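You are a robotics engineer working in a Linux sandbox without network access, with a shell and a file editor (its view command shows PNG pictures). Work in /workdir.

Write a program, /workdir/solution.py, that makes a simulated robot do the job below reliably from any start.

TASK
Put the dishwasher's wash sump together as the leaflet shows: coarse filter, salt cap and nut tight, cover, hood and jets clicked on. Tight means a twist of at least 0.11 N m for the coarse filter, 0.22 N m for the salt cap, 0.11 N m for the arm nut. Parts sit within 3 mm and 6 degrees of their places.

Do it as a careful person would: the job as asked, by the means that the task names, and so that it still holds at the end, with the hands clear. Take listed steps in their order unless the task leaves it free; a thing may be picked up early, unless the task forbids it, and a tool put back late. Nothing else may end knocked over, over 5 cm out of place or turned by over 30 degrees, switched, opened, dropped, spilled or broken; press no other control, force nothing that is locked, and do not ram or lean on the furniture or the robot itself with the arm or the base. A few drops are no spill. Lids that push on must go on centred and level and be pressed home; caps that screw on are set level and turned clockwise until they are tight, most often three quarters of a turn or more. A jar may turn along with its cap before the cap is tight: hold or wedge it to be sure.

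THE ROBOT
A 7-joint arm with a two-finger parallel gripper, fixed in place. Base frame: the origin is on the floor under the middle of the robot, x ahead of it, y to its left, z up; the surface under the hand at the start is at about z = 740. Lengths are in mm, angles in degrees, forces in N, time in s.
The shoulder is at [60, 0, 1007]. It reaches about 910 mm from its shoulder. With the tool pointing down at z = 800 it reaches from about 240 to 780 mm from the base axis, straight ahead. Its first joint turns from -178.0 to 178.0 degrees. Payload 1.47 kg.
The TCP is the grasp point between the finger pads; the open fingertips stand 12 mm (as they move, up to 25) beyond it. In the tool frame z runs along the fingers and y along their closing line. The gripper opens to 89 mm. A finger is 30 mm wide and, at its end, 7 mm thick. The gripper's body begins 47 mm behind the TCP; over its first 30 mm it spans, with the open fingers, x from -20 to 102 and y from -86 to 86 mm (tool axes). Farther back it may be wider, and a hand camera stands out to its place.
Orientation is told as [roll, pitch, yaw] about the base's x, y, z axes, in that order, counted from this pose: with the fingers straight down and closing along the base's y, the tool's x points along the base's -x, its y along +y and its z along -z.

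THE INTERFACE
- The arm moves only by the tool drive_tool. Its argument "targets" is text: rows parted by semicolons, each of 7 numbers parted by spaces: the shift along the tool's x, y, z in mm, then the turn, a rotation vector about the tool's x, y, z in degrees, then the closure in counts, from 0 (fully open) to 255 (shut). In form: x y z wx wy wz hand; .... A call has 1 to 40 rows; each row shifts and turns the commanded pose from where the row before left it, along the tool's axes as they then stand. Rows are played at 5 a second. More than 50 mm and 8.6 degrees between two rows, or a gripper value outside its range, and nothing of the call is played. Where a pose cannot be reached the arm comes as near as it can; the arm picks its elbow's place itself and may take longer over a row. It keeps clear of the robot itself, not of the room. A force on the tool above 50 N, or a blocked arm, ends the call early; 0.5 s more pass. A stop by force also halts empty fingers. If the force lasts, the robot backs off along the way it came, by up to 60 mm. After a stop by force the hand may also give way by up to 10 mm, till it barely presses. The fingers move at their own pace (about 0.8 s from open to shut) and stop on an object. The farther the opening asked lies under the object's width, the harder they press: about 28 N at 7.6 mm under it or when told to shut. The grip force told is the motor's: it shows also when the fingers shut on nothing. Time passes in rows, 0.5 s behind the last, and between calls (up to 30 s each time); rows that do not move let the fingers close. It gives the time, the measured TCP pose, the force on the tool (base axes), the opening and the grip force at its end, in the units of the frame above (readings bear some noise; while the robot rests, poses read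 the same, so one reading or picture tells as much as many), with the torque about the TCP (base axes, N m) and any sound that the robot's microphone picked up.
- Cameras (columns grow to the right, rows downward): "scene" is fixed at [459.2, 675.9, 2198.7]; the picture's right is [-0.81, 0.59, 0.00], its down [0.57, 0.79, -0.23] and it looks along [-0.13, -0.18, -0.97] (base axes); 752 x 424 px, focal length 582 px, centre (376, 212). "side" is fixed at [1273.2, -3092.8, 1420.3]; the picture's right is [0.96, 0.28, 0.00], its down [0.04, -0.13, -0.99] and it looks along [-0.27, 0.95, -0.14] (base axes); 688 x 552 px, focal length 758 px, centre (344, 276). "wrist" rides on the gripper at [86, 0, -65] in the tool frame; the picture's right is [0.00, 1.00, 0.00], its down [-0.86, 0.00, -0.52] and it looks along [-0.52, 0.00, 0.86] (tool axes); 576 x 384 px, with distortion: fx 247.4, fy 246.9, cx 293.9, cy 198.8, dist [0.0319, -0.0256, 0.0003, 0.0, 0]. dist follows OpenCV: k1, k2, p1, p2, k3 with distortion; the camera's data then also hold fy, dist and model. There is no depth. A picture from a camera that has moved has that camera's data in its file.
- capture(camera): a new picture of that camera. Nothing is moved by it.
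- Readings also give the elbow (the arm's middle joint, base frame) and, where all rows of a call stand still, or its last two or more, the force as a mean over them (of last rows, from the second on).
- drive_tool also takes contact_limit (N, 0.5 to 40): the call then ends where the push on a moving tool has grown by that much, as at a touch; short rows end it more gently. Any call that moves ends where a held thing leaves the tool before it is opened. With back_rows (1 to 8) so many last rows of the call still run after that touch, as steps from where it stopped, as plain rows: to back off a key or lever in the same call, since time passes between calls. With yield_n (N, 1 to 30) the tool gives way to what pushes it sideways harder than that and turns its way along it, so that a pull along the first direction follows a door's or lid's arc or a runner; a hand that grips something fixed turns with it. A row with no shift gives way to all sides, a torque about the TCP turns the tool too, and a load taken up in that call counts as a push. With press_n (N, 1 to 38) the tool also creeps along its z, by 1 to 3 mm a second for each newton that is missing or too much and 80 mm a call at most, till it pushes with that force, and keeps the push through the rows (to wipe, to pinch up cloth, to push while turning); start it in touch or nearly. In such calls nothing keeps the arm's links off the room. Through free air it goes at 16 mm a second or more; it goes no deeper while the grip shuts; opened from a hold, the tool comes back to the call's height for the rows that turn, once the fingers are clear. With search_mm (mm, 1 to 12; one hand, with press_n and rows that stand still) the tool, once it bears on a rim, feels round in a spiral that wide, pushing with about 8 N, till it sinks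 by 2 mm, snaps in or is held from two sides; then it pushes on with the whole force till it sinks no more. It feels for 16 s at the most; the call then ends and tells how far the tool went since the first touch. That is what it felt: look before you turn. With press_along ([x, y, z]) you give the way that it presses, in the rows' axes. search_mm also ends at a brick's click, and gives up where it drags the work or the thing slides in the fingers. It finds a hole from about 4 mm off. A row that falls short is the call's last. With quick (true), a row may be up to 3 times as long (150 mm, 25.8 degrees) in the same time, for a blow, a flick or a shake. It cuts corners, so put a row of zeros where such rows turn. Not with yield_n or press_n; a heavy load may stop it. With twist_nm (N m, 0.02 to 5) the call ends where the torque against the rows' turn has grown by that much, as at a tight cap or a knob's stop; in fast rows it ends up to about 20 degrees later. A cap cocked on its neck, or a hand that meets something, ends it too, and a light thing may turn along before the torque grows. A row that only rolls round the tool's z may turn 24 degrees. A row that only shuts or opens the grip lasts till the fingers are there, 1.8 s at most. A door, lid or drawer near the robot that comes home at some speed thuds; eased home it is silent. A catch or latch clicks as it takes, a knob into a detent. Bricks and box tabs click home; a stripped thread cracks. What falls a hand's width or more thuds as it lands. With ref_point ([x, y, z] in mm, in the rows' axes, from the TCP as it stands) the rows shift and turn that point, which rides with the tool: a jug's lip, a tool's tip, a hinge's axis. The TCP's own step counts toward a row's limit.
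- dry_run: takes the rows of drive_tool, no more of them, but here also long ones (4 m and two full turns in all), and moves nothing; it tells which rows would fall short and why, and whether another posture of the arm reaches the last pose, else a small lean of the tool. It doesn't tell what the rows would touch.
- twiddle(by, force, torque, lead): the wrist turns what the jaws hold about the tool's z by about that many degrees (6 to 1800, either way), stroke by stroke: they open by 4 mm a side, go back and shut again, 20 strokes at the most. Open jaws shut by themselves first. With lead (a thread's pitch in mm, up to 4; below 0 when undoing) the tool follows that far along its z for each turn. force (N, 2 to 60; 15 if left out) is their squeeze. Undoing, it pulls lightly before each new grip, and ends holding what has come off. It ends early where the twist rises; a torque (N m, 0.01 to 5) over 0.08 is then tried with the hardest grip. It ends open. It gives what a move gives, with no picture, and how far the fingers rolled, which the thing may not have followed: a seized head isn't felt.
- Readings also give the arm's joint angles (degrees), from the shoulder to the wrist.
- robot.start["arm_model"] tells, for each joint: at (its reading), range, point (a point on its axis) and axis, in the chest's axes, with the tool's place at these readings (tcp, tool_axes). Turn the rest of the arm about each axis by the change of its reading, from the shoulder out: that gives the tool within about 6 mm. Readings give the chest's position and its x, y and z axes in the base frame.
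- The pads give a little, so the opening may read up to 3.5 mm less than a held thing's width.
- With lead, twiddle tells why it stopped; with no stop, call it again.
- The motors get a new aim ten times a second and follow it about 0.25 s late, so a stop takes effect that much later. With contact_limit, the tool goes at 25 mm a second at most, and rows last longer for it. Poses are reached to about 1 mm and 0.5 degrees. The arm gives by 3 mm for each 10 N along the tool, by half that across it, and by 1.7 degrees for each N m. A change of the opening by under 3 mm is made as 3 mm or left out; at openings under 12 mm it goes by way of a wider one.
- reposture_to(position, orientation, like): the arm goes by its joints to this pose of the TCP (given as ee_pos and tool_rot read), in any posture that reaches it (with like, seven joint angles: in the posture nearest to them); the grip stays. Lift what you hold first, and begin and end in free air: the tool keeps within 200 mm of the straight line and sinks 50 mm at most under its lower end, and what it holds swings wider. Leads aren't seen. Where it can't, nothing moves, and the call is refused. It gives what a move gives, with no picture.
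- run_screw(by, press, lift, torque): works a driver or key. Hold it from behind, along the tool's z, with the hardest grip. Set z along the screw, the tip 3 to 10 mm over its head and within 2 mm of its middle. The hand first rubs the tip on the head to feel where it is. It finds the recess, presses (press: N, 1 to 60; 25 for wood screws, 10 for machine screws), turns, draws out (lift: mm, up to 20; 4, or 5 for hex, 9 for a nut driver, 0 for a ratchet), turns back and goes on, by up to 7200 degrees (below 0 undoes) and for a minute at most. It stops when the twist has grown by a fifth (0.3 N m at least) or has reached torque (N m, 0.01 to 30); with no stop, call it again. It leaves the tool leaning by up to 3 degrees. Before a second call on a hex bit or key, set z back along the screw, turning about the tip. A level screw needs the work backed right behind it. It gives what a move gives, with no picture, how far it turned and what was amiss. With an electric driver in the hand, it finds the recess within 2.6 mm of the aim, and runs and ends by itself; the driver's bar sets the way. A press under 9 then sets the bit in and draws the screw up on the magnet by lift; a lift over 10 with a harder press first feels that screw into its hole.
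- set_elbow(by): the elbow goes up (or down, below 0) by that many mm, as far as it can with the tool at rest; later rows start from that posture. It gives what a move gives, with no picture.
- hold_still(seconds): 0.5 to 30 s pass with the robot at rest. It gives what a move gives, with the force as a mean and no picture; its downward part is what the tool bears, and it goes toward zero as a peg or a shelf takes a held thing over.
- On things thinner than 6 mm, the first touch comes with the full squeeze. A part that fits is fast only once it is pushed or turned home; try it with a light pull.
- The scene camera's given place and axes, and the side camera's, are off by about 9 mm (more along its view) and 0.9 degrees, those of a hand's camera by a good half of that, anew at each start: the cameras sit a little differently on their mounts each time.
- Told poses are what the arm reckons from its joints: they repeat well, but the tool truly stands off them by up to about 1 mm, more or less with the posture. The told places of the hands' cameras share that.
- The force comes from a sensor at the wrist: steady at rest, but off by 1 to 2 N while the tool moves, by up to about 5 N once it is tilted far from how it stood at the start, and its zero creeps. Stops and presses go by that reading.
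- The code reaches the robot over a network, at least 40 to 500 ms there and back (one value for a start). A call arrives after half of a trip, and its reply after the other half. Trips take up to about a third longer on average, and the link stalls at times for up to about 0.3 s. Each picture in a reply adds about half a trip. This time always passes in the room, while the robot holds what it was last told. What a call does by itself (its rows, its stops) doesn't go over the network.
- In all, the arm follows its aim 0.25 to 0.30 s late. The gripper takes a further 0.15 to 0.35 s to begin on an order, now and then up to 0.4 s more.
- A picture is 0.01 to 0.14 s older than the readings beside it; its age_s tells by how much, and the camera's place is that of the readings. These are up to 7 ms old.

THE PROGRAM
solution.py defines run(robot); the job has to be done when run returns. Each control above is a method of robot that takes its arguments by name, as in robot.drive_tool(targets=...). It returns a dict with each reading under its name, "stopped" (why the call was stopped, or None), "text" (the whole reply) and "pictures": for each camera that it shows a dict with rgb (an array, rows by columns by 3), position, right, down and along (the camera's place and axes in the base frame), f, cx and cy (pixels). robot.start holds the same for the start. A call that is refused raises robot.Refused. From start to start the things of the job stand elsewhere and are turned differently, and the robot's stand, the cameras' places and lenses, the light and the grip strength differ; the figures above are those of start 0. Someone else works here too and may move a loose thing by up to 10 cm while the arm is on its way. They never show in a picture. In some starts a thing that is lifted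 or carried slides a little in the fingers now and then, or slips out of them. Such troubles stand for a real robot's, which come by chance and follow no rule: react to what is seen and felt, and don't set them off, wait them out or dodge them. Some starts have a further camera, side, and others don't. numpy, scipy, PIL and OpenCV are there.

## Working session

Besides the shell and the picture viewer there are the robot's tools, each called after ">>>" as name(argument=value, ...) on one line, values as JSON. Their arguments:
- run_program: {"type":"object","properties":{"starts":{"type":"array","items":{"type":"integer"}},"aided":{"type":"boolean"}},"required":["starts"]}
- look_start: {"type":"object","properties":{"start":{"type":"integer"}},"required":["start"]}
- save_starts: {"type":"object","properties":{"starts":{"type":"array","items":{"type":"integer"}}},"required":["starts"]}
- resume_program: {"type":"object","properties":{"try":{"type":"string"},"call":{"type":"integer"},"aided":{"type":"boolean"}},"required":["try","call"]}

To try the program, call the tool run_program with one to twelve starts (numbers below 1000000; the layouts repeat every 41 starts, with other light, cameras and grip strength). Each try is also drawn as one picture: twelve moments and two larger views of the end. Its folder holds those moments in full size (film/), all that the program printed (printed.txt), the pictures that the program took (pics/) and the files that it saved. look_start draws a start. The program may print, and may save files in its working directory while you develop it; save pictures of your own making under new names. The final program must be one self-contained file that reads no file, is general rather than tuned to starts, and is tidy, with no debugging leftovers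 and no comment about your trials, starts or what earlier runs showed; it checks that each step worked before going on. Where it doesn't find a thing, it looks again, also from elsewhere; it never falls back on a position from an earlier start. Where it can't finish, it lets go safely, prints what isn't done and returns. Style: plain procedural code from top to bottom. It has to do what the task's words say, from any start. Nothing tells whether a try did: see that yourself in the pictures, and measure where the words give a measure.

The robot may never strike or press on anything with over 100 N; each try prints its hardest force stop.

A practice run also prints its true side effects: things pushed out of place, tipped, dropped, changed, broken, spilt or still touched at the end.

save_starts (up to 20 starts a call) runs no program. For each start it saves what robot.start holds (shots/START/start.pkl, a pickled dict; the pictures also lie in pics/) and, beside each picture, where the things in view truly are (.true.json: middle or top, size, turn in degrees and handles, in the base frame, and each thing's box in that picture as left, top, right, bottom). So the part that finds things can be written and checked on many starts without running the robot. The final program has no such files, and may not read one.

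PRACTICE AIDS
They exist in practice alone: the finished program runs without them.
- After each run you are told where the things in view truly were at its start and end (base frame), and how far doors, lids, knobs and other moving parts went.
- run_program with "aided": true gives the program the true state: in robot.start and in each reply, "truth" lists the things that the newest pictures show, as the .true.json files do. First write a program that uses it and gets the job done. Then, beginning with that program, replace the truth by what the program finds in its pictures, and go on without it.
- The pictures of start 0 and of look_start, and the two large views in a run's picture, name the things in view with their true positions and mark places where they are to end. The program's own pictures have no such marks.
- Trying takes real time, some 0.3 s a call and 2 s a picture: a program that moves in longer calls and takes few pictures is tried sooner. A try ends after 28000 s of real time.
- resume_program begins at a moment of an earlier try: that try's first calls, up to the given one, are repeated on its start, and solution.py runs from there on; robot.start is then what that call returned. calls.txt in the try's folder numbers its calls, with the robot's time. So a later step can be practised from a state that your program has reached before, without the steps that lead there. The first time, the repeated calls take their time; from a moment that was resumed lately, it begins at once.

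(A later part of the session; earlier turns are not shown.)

>>> run_program(starts=[9,11,12,13,14,15,16,17,18,19], aided=true)

```text
start 9: the program ran to its end; ended at 631 s after 323 calls; force stops 0; side effects: sump jet1 on the floor; picture: runs/030_start9/film.png
truly, at the start (base frame, mm): fine filter middle [153.0, 734.0, 763.0], turned 26.0 degrees; filter plate middle [133.0, 572.0, 749.0], turned -22.0 degrees; pump impeller middle [214.0, 689.0, 757.0], turned -121.0 degrees; pump seal middle [568.0, 344.0, 751.0], turned -51.0 degrees; check valve middle [425.0, 317.0, 756.0], turned 165.0 degrees; salt seal middle [502.0, 290.0, 751.0], turned -51.0 degrees; bearing ring middle [444.0, 243.0, 751.0], turned -51.0 degrees; spray arm middle [257.0, 339.0, 752.0], turned -50.0 degrees; coarse filter middle [279.0, 639.0, 764.0], turned 99.0 degrees; pump cover middle [46.0, 647.0, 753.0], turned 122.0 degrees; valve hood middle [678.0, 444.0, 754.0], turned 38.0 degrees; salt cap middle [494.0, 444.0, 750.0], turned -133.0 degrees; arm nut middle [394.0, 194.0, 749.0], turned -38.0 degrees; spray jet middle [468.0, 170.0, 748.0], turned -138.0 degrees; spray jet middle [228.0, 279.0, 748.0], turned -158.0 degrees; spray jet middle [381.0, 328.0, 748.0], turned -178.0 degrees
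truly, at the end (base frame, mm): 
[138] LOST the fine filter slipped out of the fingers
OK fine filter
[229] LOST the spray arm slipped out of the fingers
OK spray arm
[394] LOST the pump cover slipped out of the fingers
OK pump cover

start 11: the program ran to its end; ended at 1240 s after 642 calls; force stops 0; side effects: sump cover is still touched; picture: runs/030_start11/film.png
truly, at the start (base frame, mm): fine filter middle [247.0, 706.0, 763.0], turned 79.0 degrees; filter plate middle [27.0, 524.0, 749.0], turned 85.0 degrees; pump impeller middle [126.0, 383.0, 757.0], turned -146.0 degrees; pump seal middle [649.0, 417.0, 751.0], turned -58.0 degrees; check valve middle [505.0, 257.0, 756.0], turned 49.0 degrees; salt seal middle [577.0, 373.0, 751.0], turned -58.0 degrees; bearing ring middle [513.0, 333.0, 751.0], turned -58.0 degrees; spray arm middle [230.0, 374.0, 752.0], turned -40.0 degrees; coarse filter middle [208.0, 630.0, 764.0], turned 129.0 degrees; pump cover middle [122.0, 650.0, 753.0], turned -49.0 degrees; valve hood middle [325.0, 664.0, 754.0], turned -86.0 degrees; salt cap middle [396.0, 206.0, 750.0], turned -41.0 degrees; arm nut middle [574.0, 262.0, 749.0], turned -6.0 degrees; spray jet middle [465.0, 179.0, 748.0], turned -158.0 degrees; spray jet middle [443.0, 297.0, 748.0], turned 58.0 degrees; spray jet middle [391.0, 528.0, 748.0], turned -57.0 degrees
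truly, at the end (base frame, mm): fine filter middle [247.0, 706.0, 763.0], turned 79.0 degrees; filter plate middle [27.0, 524.0, 749.0], turned 85.0 degrees; pump impeller middle [220.0, 420.0, 757.0], turned 21.0 degrees; pump seal middle [649.0, 417.0, 751.0], turned -58.0 degrees; check valve middle [505.0, 257.0, 756.0], turned 49.0 degrees; salt seal middle [577.0, 373.0, 751.0], turned -58.0 degrees; bearing ring middle [513.0, 333.0, 751.0], turned -58.0 degrees; spray arm middle [234.0, 368.0, 762.0], turned -50.0 degrees; coarse filter middle [208.0, 630.0, 764.0], turned 129.0 degrees; pump cover middle [93.0, 147.0, 72.0], turned 128.0 degrees; valve hood middle [325.0, 664.0, 754.0], turned -86.0 degrees; salt cap middle [396.0, 206.0, 750.0], turned -41.0 degrees; arm nut middle [574.0, 262.0, 749.0], turned -6.0 degrees; spray jet middle [465.0, 179.0, 748.0], turned -158.0 degrees; spray jet middle [443.0, 297.0, 748.0], turned 58.0 degrees; spray jet middle [391.0, 528.0, 748.0], turned -57.0 degrees
[135] LOST the spray arm slipped out of the fingers
[207] LOST the spray arm slipped out of the fingers
[371] LOST the spray arm was not found
[371] FAILED spray arm
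[396] LOST the pump cover slipped out of the fingers
[561] LOST the pump cover did not stay where it was put
[751] LOST there was no room to grip the pump cover
[862] LOST there was no room to grip the pump cover
[967] LOST there was no room to grip the pump cover
[967] FAILED pump cover
[988] LOST the impeller slipped out of the fingers
[1049] LOST there was no room to grip the impeller
[1116] LOST there was no room to grip the impeller
[1176] LOST there was no room to grip the impeller
[1240] LOST there was no room to grip the impeller
[1240] FAILED impeller

start 12: the program ran to its end; ended at 688 s after 362 calls; force stops 0; side effects: none; picture: runs/030_start12/film.png
truly, at the start (base frame, mm): fine filter middle [209.0, 592.0, 763.0], turned 48.0 degrees; filter plate middle [129.0, 520.0, 749.0], turned -53.0 degrees; pump impeller middle [123.0, 650.0, 757.0], turned -168.0 degrees; pump seal middle [618.0, 330.0, 751.0], turned -63.0 degrees; check valve middle [470.0, 323.0, 756.0], turned 40.0 degrees; salt seal middle [542.0, 291.0, 751.0], turned -63.0 degrees; bearing ring middle [475.0, 257.0, 751.0], turned -63.0 degrees; spray arm middle [248.0, 324.0, 752.0], turned -38.0 degrees; coarse filter middle [344.0, 603.0, 764.0], turned 80.0 degrees; pump cover middle [270.0, 667.0, 753.0], turned 73.0 degrees; valve hood middle [457.0, 184.0, 754.0], turned 129.0 degrees; salt cap middle [546.0, 434.0, 750.0], turned -120.0 degrees; arm nut middle [470.0, 94.0, 749.0], turned 71.0 degrees; spray jet middle [409.0, 143.0, 748.0], turned 101.0 degrees; spray jet middle [626.0, 229.0, 748.0], turned 84.0 degrees; spray jet middle [665.0, 387.0, 748.0], turned -128.0 degrees
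truly, at the end (base frame, mm): fine filter middle [209.0, 592.0, 763.0], turned 48.0 degrees; filter plate middle [98.0, 522.0, 749.0], turned -12.0 degrees; pump impeller middle [123.0, 650.0, 757.0], turned -168.0 degrees; pump seal middle [618.0, 330.0, 751.0], turned -63.0 degrees; spray arm middle [248.0, 324.0, 752.0], turned -38.0 degrees; coarse filter middle [344.0, 603.0, 764.0], turned 80.0 degrees; pump cover middle [270.0, 667.0, 753.0], turned 73.0 degrees; valve hood middle [457.0, 184.0, 754.0], turned 129.0 degrees; salt cap middle [546.0, 434.0, 750.0], turned -120.0 degrees
[141] LOST the bearing ring slipped out of the fingers
[202] LOST there was no room to grip the bearing ring
[241] LOST there was no room to grip the bearing ring
[273] LOST there was no room to grip the bearing ring
[305] LOST there was no room to grip the bearing ring
[305] FAILED bearing ring
[332] LOST the check valve slipped out of the fingers
OK check valve
[520] LOST the filter plate slipped out of the fingers
[611] LOST the filter plate slipped out of the fingers
OK filter plate

start 13: the program ran to its end; ended at 756 s after 387 calls; force stops 0; side effects: none; picture: runs/030_start13/film.png
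truly, at the start (base frame, mm): fine filter middle [307.0, 568.0, 763.0], turned -105.0 degrees; filter plate middle [69.0, 533.0, 749.0], turned -30.0 degrees; pump impeller middle [406.0, 275.0, 757.0], turned -139.0 degrees; pump seal middle [558.0, 268.0, 751.0], turned -41.0 degrees; check valve middle [571.0, 369.0, 756.0], turned -132.0 degrees; spray arm middle [218.0, 296.0, 752.0], turned -45.0 degrees; coarse filter middle [306.0, 744.0, 764.0], turned -43.0 degrees; pump cover middle [166.0, 636.0, 753.0], turned 52.0 degrees; valve hood middle [618.0, 230.0, 754.0], turned -145.0 degrees; salt cap middle [477.0, 311.0, 750.0], turned -48.0 degrees; arm nut middle [361.0, 169.0, 749.0], turned -8.0 degrees; spray jet middle [244.0, 201.0, 748.0], turned -158.0 degrees; spray jet middle [375.0, 90.0, 748.0], turned -54.0 degrees
truly, at the end (base frame, mm): fine filter middle [307.0, 568.0, 763.0], turned -105.0 degrees; filter plate middle [126.0, 507.0, 749.0], turned 37.0 degrees; pump impeller middle [406.0, 275.0, 757.0], turned -139.0 degrees; check valve middle [571.0, 369.0, 756.0], turned -132.0 degrees; spray arm middle [218.0, 296.0, 752.0], turned -45.0 degrees; coarse filter middle [306.0, 744.0, 764.0], turned -43.0 degrees; pump cover middle [268.0, 442.0, 776.0], turned -153.0 degrees; valve hood middle [618.0, 230.0, 754.0], turned -145.0 degrees; salt cap middle [477.0, 311.0, 750.0], turned -48.0 degrees; arm nut middle [361.0, 169.0, 749.0], turned -8.0 degrees; spray jet middle [244.0, 201.0, 748.0], turned -158.0 degrees; spray jet middle [375.0, 90.0, 748.0], turned -54.0 degrees; sump leaflet middle [559.0, 585.0, 873.0], turned -51.0 degrees; ring rest middle [505.0, 208.0, 744.0], turned -41.0 degrees
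[159] LOST the filter plate slipped out of the fingers
OK filter plate
[255] LOST the pump seal slipped out of the fingers
OK pump seal
[437] LOST the pump cover slipped out of the fingers
[510] LOST there was no room to grip the pump cover
[608] LOST there was no room to grip the pump cover
[681] LOST there was no room to grip the pump cover
[756] LOST there was no room to grip the pump cover
[756] FAILED pump cover

start 14: the program ran to its end; ended at 1735 s after 910 calls; force stops 0; side effects: none; picture: runs/030_start14/film.png
truly, at the start (base frame, mm): fine filter middle [549.0, 290.0, 763.0], turned 94.0 degrees; filter plate middle [353.0, 270.0, 749.0], turned 89.0 degrees; pump impeller middle [581.0, 0.0, 757.0], turned -76.0 degrees; pump seal middle [537.0, -235.0, 751.0], turned -98.0 degrees; salt seal middle [452.0, -224.0, 751.0], turned -98.0 degrees; bearing ring middle [378.0, -214.0, 751.0], turned -98.0 degrees; spray arm middle [324.0, -4.0, 752.0], turned 86.0 degrees; coarse filter middle [496.0, 181.0, 764.0], turned -75.0 degrees; pump cover middle [646.0, 302.0, 753.0], turned -24.0 degrees; valve hood middle [395.0, -152.0, 754.0], turned -39.0 degrees; salt cap middle [582.0, -93.0, 750.0], turned 178.0 degrees; arm nut middle [517.0, -312.0, 749.0], turned 17.0 degrees; spray jet middle [609.0, -311.0, 748.0], turned 17.0 degrees; spray jet middle [391.0, -304.0, 748.0], turned -126.0 degrees; ring rest middle [457.0, -224.0, 744.0], turned -98.0 degrees; sump leaflet middle [744.0, -1.0, 873.0], turned -93.0 degrees
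truly, at the end (base frame, mm): fine filter middle [549.0, 290.0, 763.0], turned 94.0 degrees; filter plate middle [353.0, 270.0, 749.0], turned 89.0 degrees; spray arm middle [324.0, -4.0, 752.0], turned 86.0 degrees; coarse filter middle [496.0, 181.0, 764.0], turned -75.0 degrees; pump cover middle [594.0, 206.0, 753.0], turned 66.0 degrees; valve hood middle [294.0, -260.0, 754.0], turned 101.0 degrees; salt cap middle [582.0, -93.0, 750.0], turned 178.0 degrees; sump leaflet middle [744.0, -1.0, 873.0], turned -93.0 degrees
[148] LOST the valve hood slipped out of the fingers
OK valve hood
[262] LOST the arm nut slipped out of the fingers
[618] LOST the arm nut does not stand up
[941] LOST the arm nut does not stand up
[1275] LOST the arm nut does not stand up
[1610] LOST the arm nut does not stand up
[1610] FAILED arm nut
[1642] LOST the pump cover slipped out of the fingers
OK pump cover

start 15: the program ran to its end; ended at 787 s after 380 calls; force stops 0; side effects: none; picture: runs/030_start15/film.png
truly, at the start (base frame, mm): fine filter middle [152.0, 628.0, 763.0], turned -130.0 degrees; filter plate middle [110.0, 475.0, 749.0], turned 110.0 degrees; pump seal middle [664.0, 313.0, 751.0], turned -27.0 degrees; check valve middle [542.0, 434.0, 756.0], turned 141.0 degrees; salt seal middle [625.0, 238.0, 751.0], turned -27.0 degrees; bearing ring middle [590.0, 171.0, 751.0], turned -27.0 degrees; spray arm middle [264.0, 298.0, 752.0], turned -45.0 degrees; coarse filter middle [315.0, 560.0, 764.0], turned -177.0 degrees; pump cover middle [216.0, 540.0, 753.0], turned 127.0 degrees; valve hood middle [476.0, 473.0, 754.0], turned 65.0 degrees; salt cap middle [574.0, 355.0, 750.0], turned -48.0 degrees; arm nut middle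 [421.0, 152.0, 749.0], turned -52.0 degrees; spray jet middle [521.0, 116.0, 748.0], turned -162.0 degrees; spray jet middle [459.0, 252.0, 748.0], turned 40.0 degrees; spray jet middle [524.0, 53.0, 748.0], turned -66.0 degrees; prong tip middle [542.0, 21.0, 749.0], turned -45.0 degrees
truly, at the end (base frame, mm): fine filter middle [525.0, 221.0, 763.0], turned -161.0 degrees; filter plate middle [110.0, 475.0, 749.0], turned 110.0 degrees; pump impeller middle [258.0, 618.0, 757.0], turned -161.0 degrees; check valve middle [542.0, 434.0, 756.0], turned 141.0 degrees; bearing ring middle [441.0, 539.0, 742.0], turned -74.0 degrees; spray arm middle [282.0, 273.0, 752.0], turned -39.0 degrees; coarse filter middle [311.0, 562.0, 764.0], turned -178.0 degrees; pump cover middle [216.0, 540.0, 753.0], turned 127.0 degrees; valve hood middle [476.0, 473.0, 754.0], turned 65.0 degrees; salt cap middle [574.0, 355.0, 750.0], turned -48.0 degrees; sump leaflet middle [579.0, 643.0, 873.0], turned -30.0 degrees
[162] LOST the fine filter slipped out of the fingers
OK fine filter
[353] LOST the spray arm slipped out of the fingers
OK spray arm
[480] LOST the bearing ring slipped out of the fingers
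[552] LOST there was no room to grip the bearing ring
[624] LOST the fingers missed the bearing ring
[699] LOST there was no room to grip the bearing ring
OK bearing ring

start 16: the program ran to its end; ended at 1018 s after 489 calls; force stops 0; side effects: sump coarse on the floor; picture: runs/030_start16/film.png
truly, at the start (base frame, mm): fine filter middle [539.0, 277.0, 763.0], turned -167.0 degrees; filter plate middle [330.0, 285.0, 749.0], turned 75.0 degrees; pump impeller middle [430.0, 256.0, 757.0], turned -114.0 degrees; pump seal middle [585.0, -171.0, 751.0], turned -93.0 degrees; check valve middle [545.0, 72.0, 756.0], turned 108.0 degrees; salt seal middle [500.0, -167.0, 751.0], turned -93.0 degrees; bearing ring middle [425.0, -163.0, 751.0], turned -93.0 degrees; spray arm middle [313.0, 55.0, 752.0], turned -90.0 degrees; coarse filter middle [554.0, 164.0, 764.0], turned 54.0 degrees; pump cover middle [516.0, 354.0, 753.0], turned -112.0 degrees; valve hood middle [344.0, -215.0, 754.0], turned 52.0 degrees; salt cap middle [435.0, -245.0, 750.0], turned -17.0 degrees; arm nut middle [401.0, -104.0, 749.0], turned -164.0 degrees; spray jet middle [464.0, 184.0, 748.0], turned 127.0 degrees; spray jet middle [360.0, -59.0, 748.0], turned -49.0 degrees; sump leaflet middle [756.0, 78.0, 873.0], turned -81.0 degrees
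truly, at the end (base frame, mm): fine filter middle [538.0, 277.0, 763.0], turned -165.0 degrees; filter plate middle [330.0, 285.0, 749.0], turned 75.0 degrees; pump impeller middle [430.0, 256.0, 757.0], turned -114.0 degrees; pump seal middle [585.0, -171.0, 751.0], turned -93.0 degrees; check valve middle [545.0, 72.0, 756.0], turned 108.0 degrees; salt seal middle [500.0, -167.0, 751.0], turned -93.0 degrees; bearing ring middle [425.0, -163.0, 751.0], turned -93.0 degrees; spray arm middle [344.0, 54.0, 762.0], turned -88.0 degrees; coarse filter middle [492.0, 323.0, 24.0], turned 134.0 degrees; pump cover middle [516.0, 354.0, 753.0], turned -112.0 degrees; valve hood middle [322.0, -166.0, 754.0], turned 83.0 degrees; salt cap middle [435.0, -245.0, 750.0], turned -17.0 degrees; arm nut middle [402.0, -105.0, 749.0], turned -166.0 degrees; spray jet middle [464.0, 184.0, 748.0], turned 127.0 degrees; spray jet middle [347.0, -181.0, 748.0], turned -58.0 degrees; ring rest middle [505.0, -167.0, 744.0], turned -93.0 degrees
[177] LOST the valve hood slipped out of the fingers
OK valve hood
[439] LOST the coarse filter slipped out of the fingers
[705] LOST the coarse filter was not found
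[705] FAILED coarse filter
[733] LOST the spray arm slipped out of the fingers
[1017] LOST the spray arm was not found
[1017] FAILED spray arm

start 17: the program ran to its end; ended at 995 s after 477 calls; force stops 0; side effects: sump fine on the floor; picture: runs/030_start17/film.png
truly, at the start (base frame, mm): fine filter middle [365.0, 656.0, 763.0], turned -170.0 degrees; filter plate middle [98.0, 586.0, 749.0], turned 28.0 degrees; pump impeller middle [236.0, 558.0, 757.0], turned 179.0 degrees; pump seal middle [639.0, 363.0, 751.0], turned -45.0 degrees; check valve middle [550.0, 528.0, 756.0], turned -139.0 degrees; salt seal middle [578.0, 303.0, 751.0], turned -45.0 degrees; bearing ring middle [525.0, 250.0, 751.0], turned -45.0 degrees; spray arm middle [250.0, 370.0, 752.0], turned -46.0 degrees; coarse filter middle [323.0, 786.0, 764.0], turned 8.0 degrees; pump cover middle [180.0, 659.0, 753.0], turned 69.0 degrees; valve hood middle [522.0, 351.0, 754.0], turned -147.0 degrees; salt cap middle [619.0, 241.0, 750.0], turned 146.0 degrees; arm nut middle [471.0, 319.0, 749.0], turned 6.0 degrees; spray jet middle [286.0, 424.0, 748.0], turned -7.0 degrees; spray jet middle [421.0, 278.0, 748.0], turned -178.0 degrees; spray jet middle [481.0, 211.0, 748.0], turned -55.0 degrees
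truly, at the end (base frame, mm): fine filter middle [418.0, 960.0, 24.0], turned 124.0 degrees; filter plate middle [98.0, 586.0, 749.0], turned 28.0 degrees; pump seal middle [639.0, 363.0, 751.0], turned -45.0 degrees; check valve middle [452.0, 195.0, 756.0], turned -29.0 degrees; salt seal middle [578.0, 303.0, 751.0], turned -45.0 degrees; bearing ring middle [525.0, 250.0, 751.0], turned -45.0 degrees; spray arm middle [250.0, 370.0, 752.0], turned -46.0 degrees; coarse filter middle [382.0, 819.0, 764.0], turned 14.0 degrees; pump cover middle [180.0, 659.0, 753.0], turned 69.0 degrees; valve hood middle [522.0, 351.0, 754.0], turned -147.0 degrees; salt cap middle [619.0, 241.0, 750.0], turned 146.0 degrees; arm nut middle [472.0, 317.0, 749.0], turned 5.0 degrees; spray jet middle [286.0, 424.0, 748.0], turned -7.0 degrees; spray jet middle [431.0, 260.0, 748.0], turned 165.0 degrees; spray jet middle [490.0, 348.0, 748.0], turned -105.0 degrees; ring rest middle [582.0, 306.0, 744.0], turned -45.0 degrees
[157] LOST the spray jet slipped out of the fingers
OK spray jet
[267] LOST the fine filter slipped out of the fingers
[400] LOST there was no room to grip the fine filter
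[527] LOST the fingers missed the fine filter
[666] LOST there was no room to grip the fine filter
[804] LOST the fingers missed the fine filter
[804] FAILED fine filter
[850] LOST the check valve slipped out of the fingers
OK check valve

start 18: the program ran to its end; ended at 974 s after 452 calls; force stops 0; side effects: sump salt on the floor; sump fine is still touched; picture: runs/030_start18/film.png
truly, at the start (base frame, mm): fine filter middle [313.0, 675.0, 763.0], turned -7.0 degrees; filter plate middle [248.0, 526.0, 749.0], turned 143.0 degrees; pump impeller middle [235.0, 703.0, 757.0], turned 153.0 degrees; pump seal middle [674.0, 327.0, 751.0], turned -45.0 degrees; check valve middle [686.0, 232.0, 756.0], turned 50.0 degrees; salt seal middle [614.0, 267.0, 751.0], turned -45.0 degrees; bearing ring middle [561.0, 214.0, 751.0], turned -45.0 degrees; spray arm middle [313.0, 311.0, 752.0], turned -43.0 degrees; coarse filter middle [394.0, 618.0, 764.0], turned -174.0 degrees; pump cover middle [161.0, 602.0, 753.0], turned -131.0 degrees; valve hood middle [526.0, 268.0, 754.0], turned 90.0 degrees; salt cap middle [471.0, 541.0, 750.0], turned 128.0 degrees; arm nut middle [598.0, 146.0, 749.0], turned 24.0 degrees; spray jet middle [537.0, 489.0, 748.0], turned 119.0 degrees; spray jet middle [519.0, 167.0, 748.0], turned 68.0 degrees; spray jet middle [368.0, 352.0, 748.0], turned -26.0 degrees
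truly, at the end (base frame, mm): fine filter middle [175.0, 410.0, 930.0], turned 86.0 degrees; filter plate middle [248.0, 526.0, 749.0], turned 143.0 degrees; pump impeller middle [235.0, 703.0, 757.0], turned 153.0 degrees; pump seal middle [674.0, 327.0, 751.0], turned -45.0 degrees; check valve middle [686.0, 232.0, 756.0], turned 50.0 degrees; salt seal middle [614.0, 267.0, 751.0], turned -45.0 degrees; bearing ring middle [561.0, 214.0, 751.0], turned -45.0 degrees; spray arm middle [313.0, 311.0, 752.0], turned -43.0 degrees; coarse filter middle [393.0, 618.0, 764.0], turned -172.0 degrees; pump cover middle [161.0, 602.0, 753.0], turned -131.0 degrees; valve hood middle [526.0, 268.0, 754.0], turned 90.0 degrees; salt cap middle [337.0, -1.0, 10.0], turned 13.0 degrees; arm nut middle [598.0, 146.0, 749.0], turned 24.0 degrees; spray jet middle [537.0, 489.0, 748.0], turned 119.0 degrees; spray jet middle [519.0, 167.0, 748.0], turned 68.0 degrees; spray jet middle [428.0, 419.0, 760.0], turned 36.0 degrees
[158] LOST the salt cap slipped out of the fingers
[225] LOST there was no room to grip the salt cap
[370] LOST there was no room to grip the salt cap
[510] LOST the fingers missed the salt cap
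[638] LOST there was no room to grip the salt cap
[638] FAILED salt cap
[659] LOST the spray jet slipped out of the fingers
[714] LOST there was no room to grip the spray jet
[756] LOST there was no room to grip the spray jet
[795] LOST there was no room to grip the spray jet
[833] LOST there was no room to grip the spray jet
[833] FAILED spray jet
[859] LOST the fine filter slipped out of the fingers
[963] LOST the arm was stopped: stopped in row 3: the arm was blocked (hand on something outside); the command
[966] LOST the arm was stopped: stopped in row 3: the arm was blocked; the commanded pose is now the measured
[970] LOST the arm was stopped: stopped in row 2: the arm was blocked (hand on something outside); the command
[974] LOST the arm was stopped: stopped in row 3: the arm was blocked; the commanded pose is now the measured
[974] FAILED fine filter

start 19: the program ran to its end; ended at 826 s after 379 calls; force stops 0; side effects: none; picture: runs/030_start19/film.png
truly, at the start (base frame, mm): fine filter middle [216.0, 695.0, 763.0], turned -76.0 degrees; filter plate middle [42.0, 517.0, 749.0], turned 179.0 degrees; pump seal middle [553.0, 362.0, 751.0], turned -49.0 degrees; check valve middle [359.0, 269.0, 756.0], turned -12.0 degrees; salt seal middle [489.0, 306.0, 751.0], turned -49.0 degrees; bearing ring middle [433.0, 256.0, 751.0], turned -49.0 degrees; spray arm middle [182.0, 331.0, 752.0], turned -45.0 degrees; coarse filter middle [130.0, 632.0, 764.0], turned 48.0 degrees; pump cover middle [394.0, 502.0, 753.0], turned 103.0 degrees; valve hood middle [347.0, 190.0, 754.0], turned 128.0 degrees; salt cap middle [395.0, 319.0, 750.0], turned -65.0 degrees; arm nut middle [395.0, 150.0, 749.0], turned 107.0 degrees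; spray jet middle [199.0, 248.0, 748.0], turned 128.0 degrees; spray jet middle [378.0, 67.0, 748.0], turned 44.0 degrees; spray jet middle [433.0, 108.0, 748.0], turned -56.0 degrees; ring rest middle [493.0, 309.0, 744.0], turned -49.0 degrees
truly, at the end (base frame, mm): fine filter middle [216.0, 695.0, 763.0], turned -76.0 degrees; filter plate middle [38.0, 533.0, 749.0], turned -169.0 degrees; pump impeller middle [171.0, 774.0, 757.0], turned -161.0 degrees; pump seal middle [553.0, 362.0, 751.0], turned -49.0 degrees; check valve middle [359.0, 269.0, 756.0], turned -12.0 degrees; bearing ring middle [433.0, 256.0, 751.0], turned -49.0 degrees; spray arm middle [182.0, 331.0, 752.0], turned -45.0 degrees; coarse filter middle [155.0, 607.0, 764.0], turned -65.0 degrees; pump cover middle [472.0, 438.0, 753.0], turned -107.0 degrees; valve hood middle [347.0, 190.0, 754.0], turned 128.0 degrees; salt cap middle [395.0, 319.0, 750.0], turned -65.0 degrees; arm nut middle [395.0, 150.0, 749.0], turned 107.0 degrees; spray jet middle [433.0, 108.0, 748.0], turned -56.0 degrees; sump leaflet middle [479.0, 666.0, 873.0], turned -43.0 degrees
[168] LOST the filter plate slipped out of the fingers
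OK filter plate
[336] LOST the pump cover slipped out of the fingers
OK pump cover
[612] LOST the coarse filter slipped out of the fingers
OK coarse filter
```

```bash
cd /workdir; f(){ grep -v "\] sump\|leaflet\|in hand\|heard\|  flip\|NARROW WAY 10\|REFUSED" runs/030_start$1/notes.txt | awk '/  likely/{n++; if(n>1) next} !/  likely/{n=0} {print}' | cut -c1-150; }; echo == 11; f 11 | head -42; echo == 12; f 12 | sed -n 3,9p;  echo == 13; f 13 | sed -n '/DROPPED pump cover/,$p' | head -14; echo == 14; f 14 | sed -n '/DROPPED arm nut/,$p' | head -16
```

```text
== 11
[91] pick spray arm [-126.   -7.    0.] tilt 0 heading 95 lean 0
[124] sight spray arm 0.59 TRUE[ 0.8 -0.7  0. ] t0 y95
[135] STOP stopped in row 4: the held thing left the tool; the commanded pose is  17.3 [229.5, 373.9, 863.3] [0.1, -0.1, -0.6]
[135] LOST the spray arm slipped out of the fingers
[162] missing ['spray arm'] {'spray arm'}
[186] inspect arm [-126.   -7.    9.] tilt 0 score 0.73 TRUE[ 0.3 -0.4  0. ] t0 y94
[186] pick spray arm [-126.   -7.    0.] tilt 0 heading 94 lean 0
[191] sight spray arm 0.6 TRUE[ 0.  -0.7  0. ] t0 y94
[204] DROPPED spray arm [ 34. -17. 161.]
[207] LOST the spray arm slipped out of the fingers
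[234] missing ['spray arm'] {'spray arm'}
[256] inspect arm [229. 143.  45.] tilt 6 score 0.15 TRUE[-142.1 -361.1  -26.1] t90 y83
[279] inspect arm [-174.  367.   45.] tilt 14 score 0.05 TRUE[ 301.5 -234.   -25.5] t90 y83
[326] inspect arm [228. 145.  47.] tilt 6 score 0.15 TRUE[-140.5 -361.7  -28.1] t90 y83
[348] inspect arm [-175.  368.   45.] tilt 15 score 0.06 TRUE[ 302.4 -233.8  -26.2] t90 y83
[371] LOST the spray arm was not found
[371] FAILED spray arm
[371] pick pump cover [ -8. 264.   0.] tilt 0 heading 0 lean 0
[378] sight pump cover 0.84 TRUE[ 0.7 -0.1  0. ] t0
[394] DROPPED pump cover [-45. -26. 105.]
[396] LOST the pump cover slipped out of the fingers
[427] missing ['pump cover'] {'pump cover', 'spray arm'}
[427]   likely [-16. 240.  25.] 0.255 TRUE[ -0.2 -14.  -12. ] t180
[444] inspect pump cover [-26. 231.  13.] tilt 180 score 0.81 TRUE[-0.  -0.7  0. ] t180
[444] pick pump cover [-26. 231.  26.] tilt 180 heading -8 lean 55
[472] set aside pump cover [-55. 268.  30.] heading -91 lean -35 of -125
[509] inspect pump cover [-55. 286.  26.] tilt 90 score 0.70 TRUE[-0.2 -0.2 -0.1] t90
[509] pick pump cover [-55. 273.  26.] tilt 90 heading 89 lean 0
[509] NARROW WAY 7.118848455541908 True False
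[532] set aside pump cover [-147.  -76.   24.] heading -80 lean 61 of 89
[561] inspect pump cover [-137.  -80.   27.] tilt 127 score 0.28 TRUE[-180.5 -168.6 -694.5] t134
[561] LOST the pump cover did not stay where it was put
[589] missing ['pump cover'] {'pump cover', 'spray arm'}
[589]   likely [-148. -132.   19.] 0.223 TRUE[-209.2 -123.8 -687. ] t134
[607] inspect pump cover [-148. -123.   27.] tilt 127 score 0.24 TRUE[-202.5 -130.1 -694.5] t134
[626] inspect pump cover [-130.  -38.   33.] tilt 124 score 0.27 TRUE[-155.4 -202.6 -700.5] t134
[644] inspect pump cover [-143. -103.   47.] tilt 59 score 0.29 TRUE[-192.5 -148.2 -714.9] t134
[670]   likely [-148. -132.   19.] 0.223 TRUE[-209.2 -123.8 -687. ] t134
[686] inspect pump cover [-132.  -78.   33.] tilt 125 score 0.30 TRUE[-182.2 -173.3 -701. ] t134
[703] inspect pump cover [-120.   27.   39.] tilt 72 score 0.21 TRUE[-116.4 -255.9 -707.4] t134
[724] inspect pump cover [-107.  108.   28.] tilt 78 score 0.27 TRUE[ -68.2 -322.9 -696.1] t134
[751] LOST there was no room to grip the pump cover
== 12
[138] DROPPED bearing ring [ 35. -17. 155.]
[141] LOST the bearing ring slipped out of the fingers
[169] missing ['bearing ring'] {'bearing ring'}
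[169]   likely [ -36. -212.   14.] 0.294 TRUE[-113.4  163.5    0.2] t0
[183] inspect bearing ring [ -41. -206.   12.] tilt 51 score 0.39 TRUE[-105.2  162.7    1.6] t0
[202] inspect bearing ring [ -1. -17.  14.] tilt 3 score 0.68 TRUE[-0.5  1.1 -0.1] t0
[202] LOST there was no room to grip the bearing ring
== 13
[434] DROPPED pump cover [-44. -26. 104.]
[437] LOST the pump cover slipped out of the fingers
[470] missing ['pump cover'] {'pump cover', 'filter plate', 'pump seal'}
[470]   likely [ 4. 72. 67.] 0.107 TRUE[  2.5  -8.9 -31. ] t24
[483] inspect pump cover [-0. 63. 38.] tilt 151 score 0.48 TRUE[-0.9  0.2 -2.1] t24
[483] drag pump cover [-13.  75.  61.] 120 0 17.74796524607448
[510] LOST there was no room to grip the pump cover
[544] missing ['pump cover'] {'pump cover', 'filter plate', 'pump seal'}
[544]   likely [ 0. 72. 67.] 0.106 TRUE[  5.3  -6.  -31. ] t23
[563] inspect pump cover [-1. 64. 37.] tilt 20 score 0.58 TRUE[-0.   0.6 -1.3] t23
[563] drag pump cover [-15.  50.  56.] 105 0 13.022220354228217
[608] LOST there was no room to grip the pump cover
[637] missing ['pump cover'] {'pump cover', 'filter plate', 'pump seal'}
[637]   likely [ 0. 72. 67.] 0.106 TRUE[  5.3  -6.  -31. ] t23
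== 14
[260] DROPPED arm nut [ 33. -18. 161.]
[262] LOST the arm nut slipped out of the fingers
[303] missing ['arm nut'] {'arm nut', 'valve hood'}
[303]   likely [  72. -192.    9.] 0.251 TRUE[-1.8  2.5  0. ] t180
[321] inspect arm nut [  70. -190.    9.] tilt 180 score 0.68 TRUE[0.5 0.6 0. ] t180
[321] pick arm nut [  70. -190.   18.] tilt 180 heading -89 lean -14
[340] set aside arm nut [  57. -296.   25.] heading -110 lean 62 of 166
[374] inspect arm nut [  46. -310.   14.] tilt 93 score 0.54 TRUE[ 0.6  0.2 -0.4] t90
[374] pick arm nut [  49. -301.   15.] tilt 93 heading 71 lean -7
[390] set aside arm nut [  36. -313.   29.] heading 70 lean -9 of -100
[422] inspect arm nut [  32. -314.   14.] tilt 93 score 0.53 TRUE[ 0.6  0.7 -0.4] t90
[422] pick arm nut [  35. -306.   15.] tilt 93 heading 70 lean -7
[438] set aside arm nut [  36. -313.   29.] heading 70 lean -9 of -100
[470] inspect arm nut [  33. -315.   14.] tilt 93 score 0.52 TRUE[ 1.2  0.5 -0.4] t90
[470] pick arm nut [  37. -307.   15.] tilt 93 heading 68 lean -7
[488] set aside arm nut [  36. -313.   29.] heading 70 lean -9 of -100
```

```bash
cd /workdir; f(){ grep -v "\] sump\|leaflet\|in hand\|heard\|  flip\|NARROW WAY 10\|REFUSED" runs/030_start$1/notes.txt | awk '/  likely/{n++; if(n>1) next} !/  likely/{n=0} {print}' | cut -c1-150; }; echo == 9; f 9 | sed -n '/DROPPED spray arm/,$p' | head -9; echo == 16; f 16 | sed -n '/pick coarse/,$p' | grep -v "inspect c"| head -24;  echo == 17; f 17 | sed -n '/pick fine/,$p' | head -24; echo == 18; f 18 | head -22;  f 18 | sed -n '/DROPPED spray jet/,$p' | grep -v "missing\|LOST there"| head -24
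```

```text
== 9
[226] DROPPED spray arm [ 34. -17. 160.]
[229] LOST the spray arm slipped out of the fingers
[256] missing ['spray arm', 'spray jet'] {'spray arm', 'fine filter'}
[286] inspect arm [-208.  -54.    9.] tilt 0 score 0.61 
[286]   likely [ -52. -144.   20.] 0.074 
[303] inspect spray jet [ -51. -147.    8.] tilt 0 score 0.65 
[321] inspect spray jet [-102. -320.    8.] tilt 0 score 0.61 
[338] inspect spray jet [-151. -179.   16.] tilt 132 score 0.13 
[338] pick spray arm [-208.  -54.    0.] tilt 0 heading 113 lean 0
== 16
[408] pick coarse filter [101. 104.   0.] tilt 0 heading -62 lean 0
[419] sight coarse filter 0.67 TRUE[0.  0.4 0.2] t0
[436] DROPPED coarse filter [  0.  54. 135.]
[439] LOST the coarse filter slipped out of the fingers
[485] missing ['coarse filter'] {'coarse filter', 'valve hood'}
[485]   likely [92. 92. 24.] 0.049 TRUE[ -52.6  171.8 -739.8] t180
[600]   likely [92. 92. 24.] 0.049 TRUE[ -52.6  171.8 -739.8] t180
[705] LOST the coarse filter was not found
[705] FAILED coarse filter
[705] pick spray arm [-140.   -4.    0.] tilt 0 heading 90 lean 0
[715] sight spray arm 0.63 TRUE[ 0.1 -0.7 -0. ] t0 y90
[730] DROPPED spray arm [ 34. -17. 160.]
[733] LOST the spray arm slipped out of the fingers
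[780] missing ['spray arm', 'spray jet'] {'coarse filter', 'spray arm', 'valve hood'}
[822] inspect arm [-161.  355.   79.] tilt 29 score 0.05 TRUE[  52.4 -361.   -59.9] t90 y92
[862] inspect arm [113. 358.  56.] tilt 20 score 0.07 TRUE[-221.6 -362.8  -36.8] t90 y92
[947] inspect arm [-163.  356.   80.] tilt 30 score 0.04 TRUE[  53.7 -361.5  -60.9] t90 y92
[985] inspect arm [115. 358.  57.] tilt 20 score 0.07 TRUE[-224.3 -362.9  -37.7] t90 y92
[1017] LOST the spray arm was not found
[1017] FAILED spray arm
== 17
[239] pick fine filter [119. 146.   0.] tilt 0 heading 140 lean -10
[249] sight fine filter 0.71 TRUE[-0.5  0.2  0.2] t0
[259] set aside fine filter [-158. -257.   56.] heading 129 lean -10 of -10
[264] DROPPED fine filter [-30. -72. 191.]
[267] LOST the fine filter slipped out of the fingers
[298] missing ['fine filter'] {'spray jet', 'fine filter'}
[298]   likely [128. 148.  23.] 0.067 TRUE[  47.5  297.  -738.8] t90
[320] inspect fine filter [135. 143.  38.] tilt 53 score 0.22 TRUE[  39.2  295.3 -754.2] t90
[346] inspect fine filter [-114.  274.   33.] tilt 55 score 0.23 TRUE[ 307.5  379.1 -748.6] t90
[371] inspect fine filter [-124.  287.   30.] tilt 22 score 0.33 TRUE[ 323.4  377.  -746.1] t90
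[400] LOST there was no room to grip the fine filter
[434] missing ['fine filter'] {'spray jet', 'fine filter'}
[434]   likely [128. 148.  23.] 0.069 TRUE[  47.5  297.  -738.8] t90
[456] inspect fine filter [145. 150.  32.] tilt 62 score 0.23 TRUE[  37.1  283.8 -747.6] t90
[482] inspect fine filter [-113.  274.   33.] tilt 56 score 0.22 TRUE[ 307.1  378.9 -748.5] t90
[501] inspect fine filter [179. 266.  59.] tilt 7 score 0.51 TRUE[  95.   178.1 -775.4] t90
[501] pick fine filter [178. 268.  37.] tilt 7 heading 65 lean 62
[526] width 0.0
[527] LOST the fingers missed the fine filter
[561] missing ['fine filter'] {'spray jet', 'fine filter'}
[561]   likely [128. 148.  23.] 0.066 TRUE[  47.5  297.  -738.8] t90
[583] inspect fine filter [135. 143.  39.] tilt 53 score 0.22 TRUE[  39.3  295.7 -755.3] t90
[609] inspect fine filter [-122.  277.   32.] tilt 36 score 0.29 TRUE[ 315.5  382.5 -748.3] t90
[636] inspect fine filter [-119.  290.   25.] tilt 87 score 0.36 TRUE[ 322.8  371.1 -740.9] t90
== 18
[104] pick salt cap [112.  40.   0.] tilt 0 heading -2 lean 0
[139] sight salt cap 0.78 TRUE[ 2.  -0.5  0. ] t0
[155] DROPPED salt cap [ 37. -76. 161.]
[158] LOST the salt cap slipped out of the fingers
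[189] missing ['salt cap'] {'salt cap'}
[189]   likely [112. 148.  46.] 0.044 TRUE[ -54.9 -618.6 -776. ] t180
[209] inspect salt cap [112. 149.  40.] tilt 3 score 0.40 TRUE[ -53.9 -619.5 -769.9] t180
[209] drag salt cap [135. 143.  51.] -15 -20 2.258652333857735
[225] LOST there was no room to grip the salt cap
[262] missing ['salt cap'] {'salt cap'}
[262]   likely [112. 148.  46.] 0.044 TRUE[ -54.9 -618.6 -776. ] t180
[283] inspect salt cap [112. 149.  40.] tilt 1 score 0.39 TRUE[ -54.  -618.8 -769.8] t180
[309] inspect salt cap [129. 188.  27.] tilt 84 score 0.16 TRUE[ -38.8 -658.5 -756.7] t180
[342] inspect salt cap [ 97. 249.  47.] tilt 29 score 0.32 TRUE[  27.5 -678.8 -777.3] t180
[342] drag salt cap [ 94. 166.  50.] 135 0 2.16685857390096
[370] LOST there was no room to grip the salt cap
[405] missing ['salt cap'] {'salt cap'}
[405]   likely [112. 148.  46.] 0.044 TRUE[ -54.9 -618.6 -776. ] t180
[426] inspect salt cap [112. 149.  40.] tilt 1 score 0.40 TRUE[ -54.4 -619.  -769.7] t180
[451] inspect salt cap [129. 187.  27.] tilt 84 score 0.17 TRUE[ -38.8 -658.2 -756.8] t180
[485] inspect salt cap [ 96. 246.  34.] tilt 10 score 0.51 TRUE[  25.6 -676.3 -764. ] t180
[485] pick salt cap [ 96. 244.  24.] tilt 10 heading 62 lean 7
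[656] DROPPED spray jet [ 33. -18. 161.]
[659] LOST the spray jet slipped out of the fingers
[692]   likely [ -4. -20.  26.] 0.286 TRUE[-1.6  2.  -6. ] t0
[714] inspect spray jet [ -4. -16.  20.] tilt 2 score 0.53 TRUE[ 1.3 -0.5  0.1] t0
[833] FAILED spray jet
[833] pick fine filter [ 96. 246.   0.] tilt 0 heading 24 lean 10
[842] sight fine filter 0.79 TRUE[ 1.9 -0.6  0.2] t0
[853] set aside fine filter [-157.  256.   56.] heading 22 lean 10 of 10
[856] DROPPED fine filter [-158.  256.  115.]
[859] LOST the fine filter slipped out of the fingers
[893]   likely [ -8. 236.  23.] 0.167 TRUE[16.1 -6.3  6.2] t75
[918] inspect fine filter [ -2. 221.  29.] tilt 76 score 0.66 TRUE[ 1.3 -0.4  0.3] t75
[918] pick fine filter [ 16. 235.  23.] tilt 76 heading -131 lean -14
[950] set aside fine filter [-169.  262.   29.] heading -38 lean 61 of 61
[950] NARROW WAY 8.294285816919825 True False
[963] STOP stopped in row 3: the arm was blocked (hand on something outside); the 47.6 [154.2, 397.6, 975.0] [0.5, 0.3, -0.4]
[963] LOST the arm was stopped: stopped in row 3: the arm was blocked (hand on something outside); the commanded pose is now the measured one
[965] set aside fine filter [-169.  262.   29.] heading -38 lean 61 of 61
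[966] STOP stopped in row 3: the arm was blocked; the commanded pose is now the m 47.6 [149.9, 411.3, 952.8] [-0.3, 0.8, 0.2]
[966] LOST the arm was stopped: stopped in row 3: the arm was blocked; the commanded pose is now the measured one
[968] set aside fine filter [-169.  262.   29.] heading -38 lean 61 of 61
[970] STOP stopped in row 2: the arm was blocked (hand on something outside); the 47.6 [158.3, 404.6, 953.0] [0.3, 0.5, -0.1]
[970] LOST the arm was stopped: stopped in row 2: the arm was blocked (hand on something outside); the commanded pose is now the measured one
[972] set aside fine filter [-169.  262.   29.] heading -38 lean 61 of 61
```

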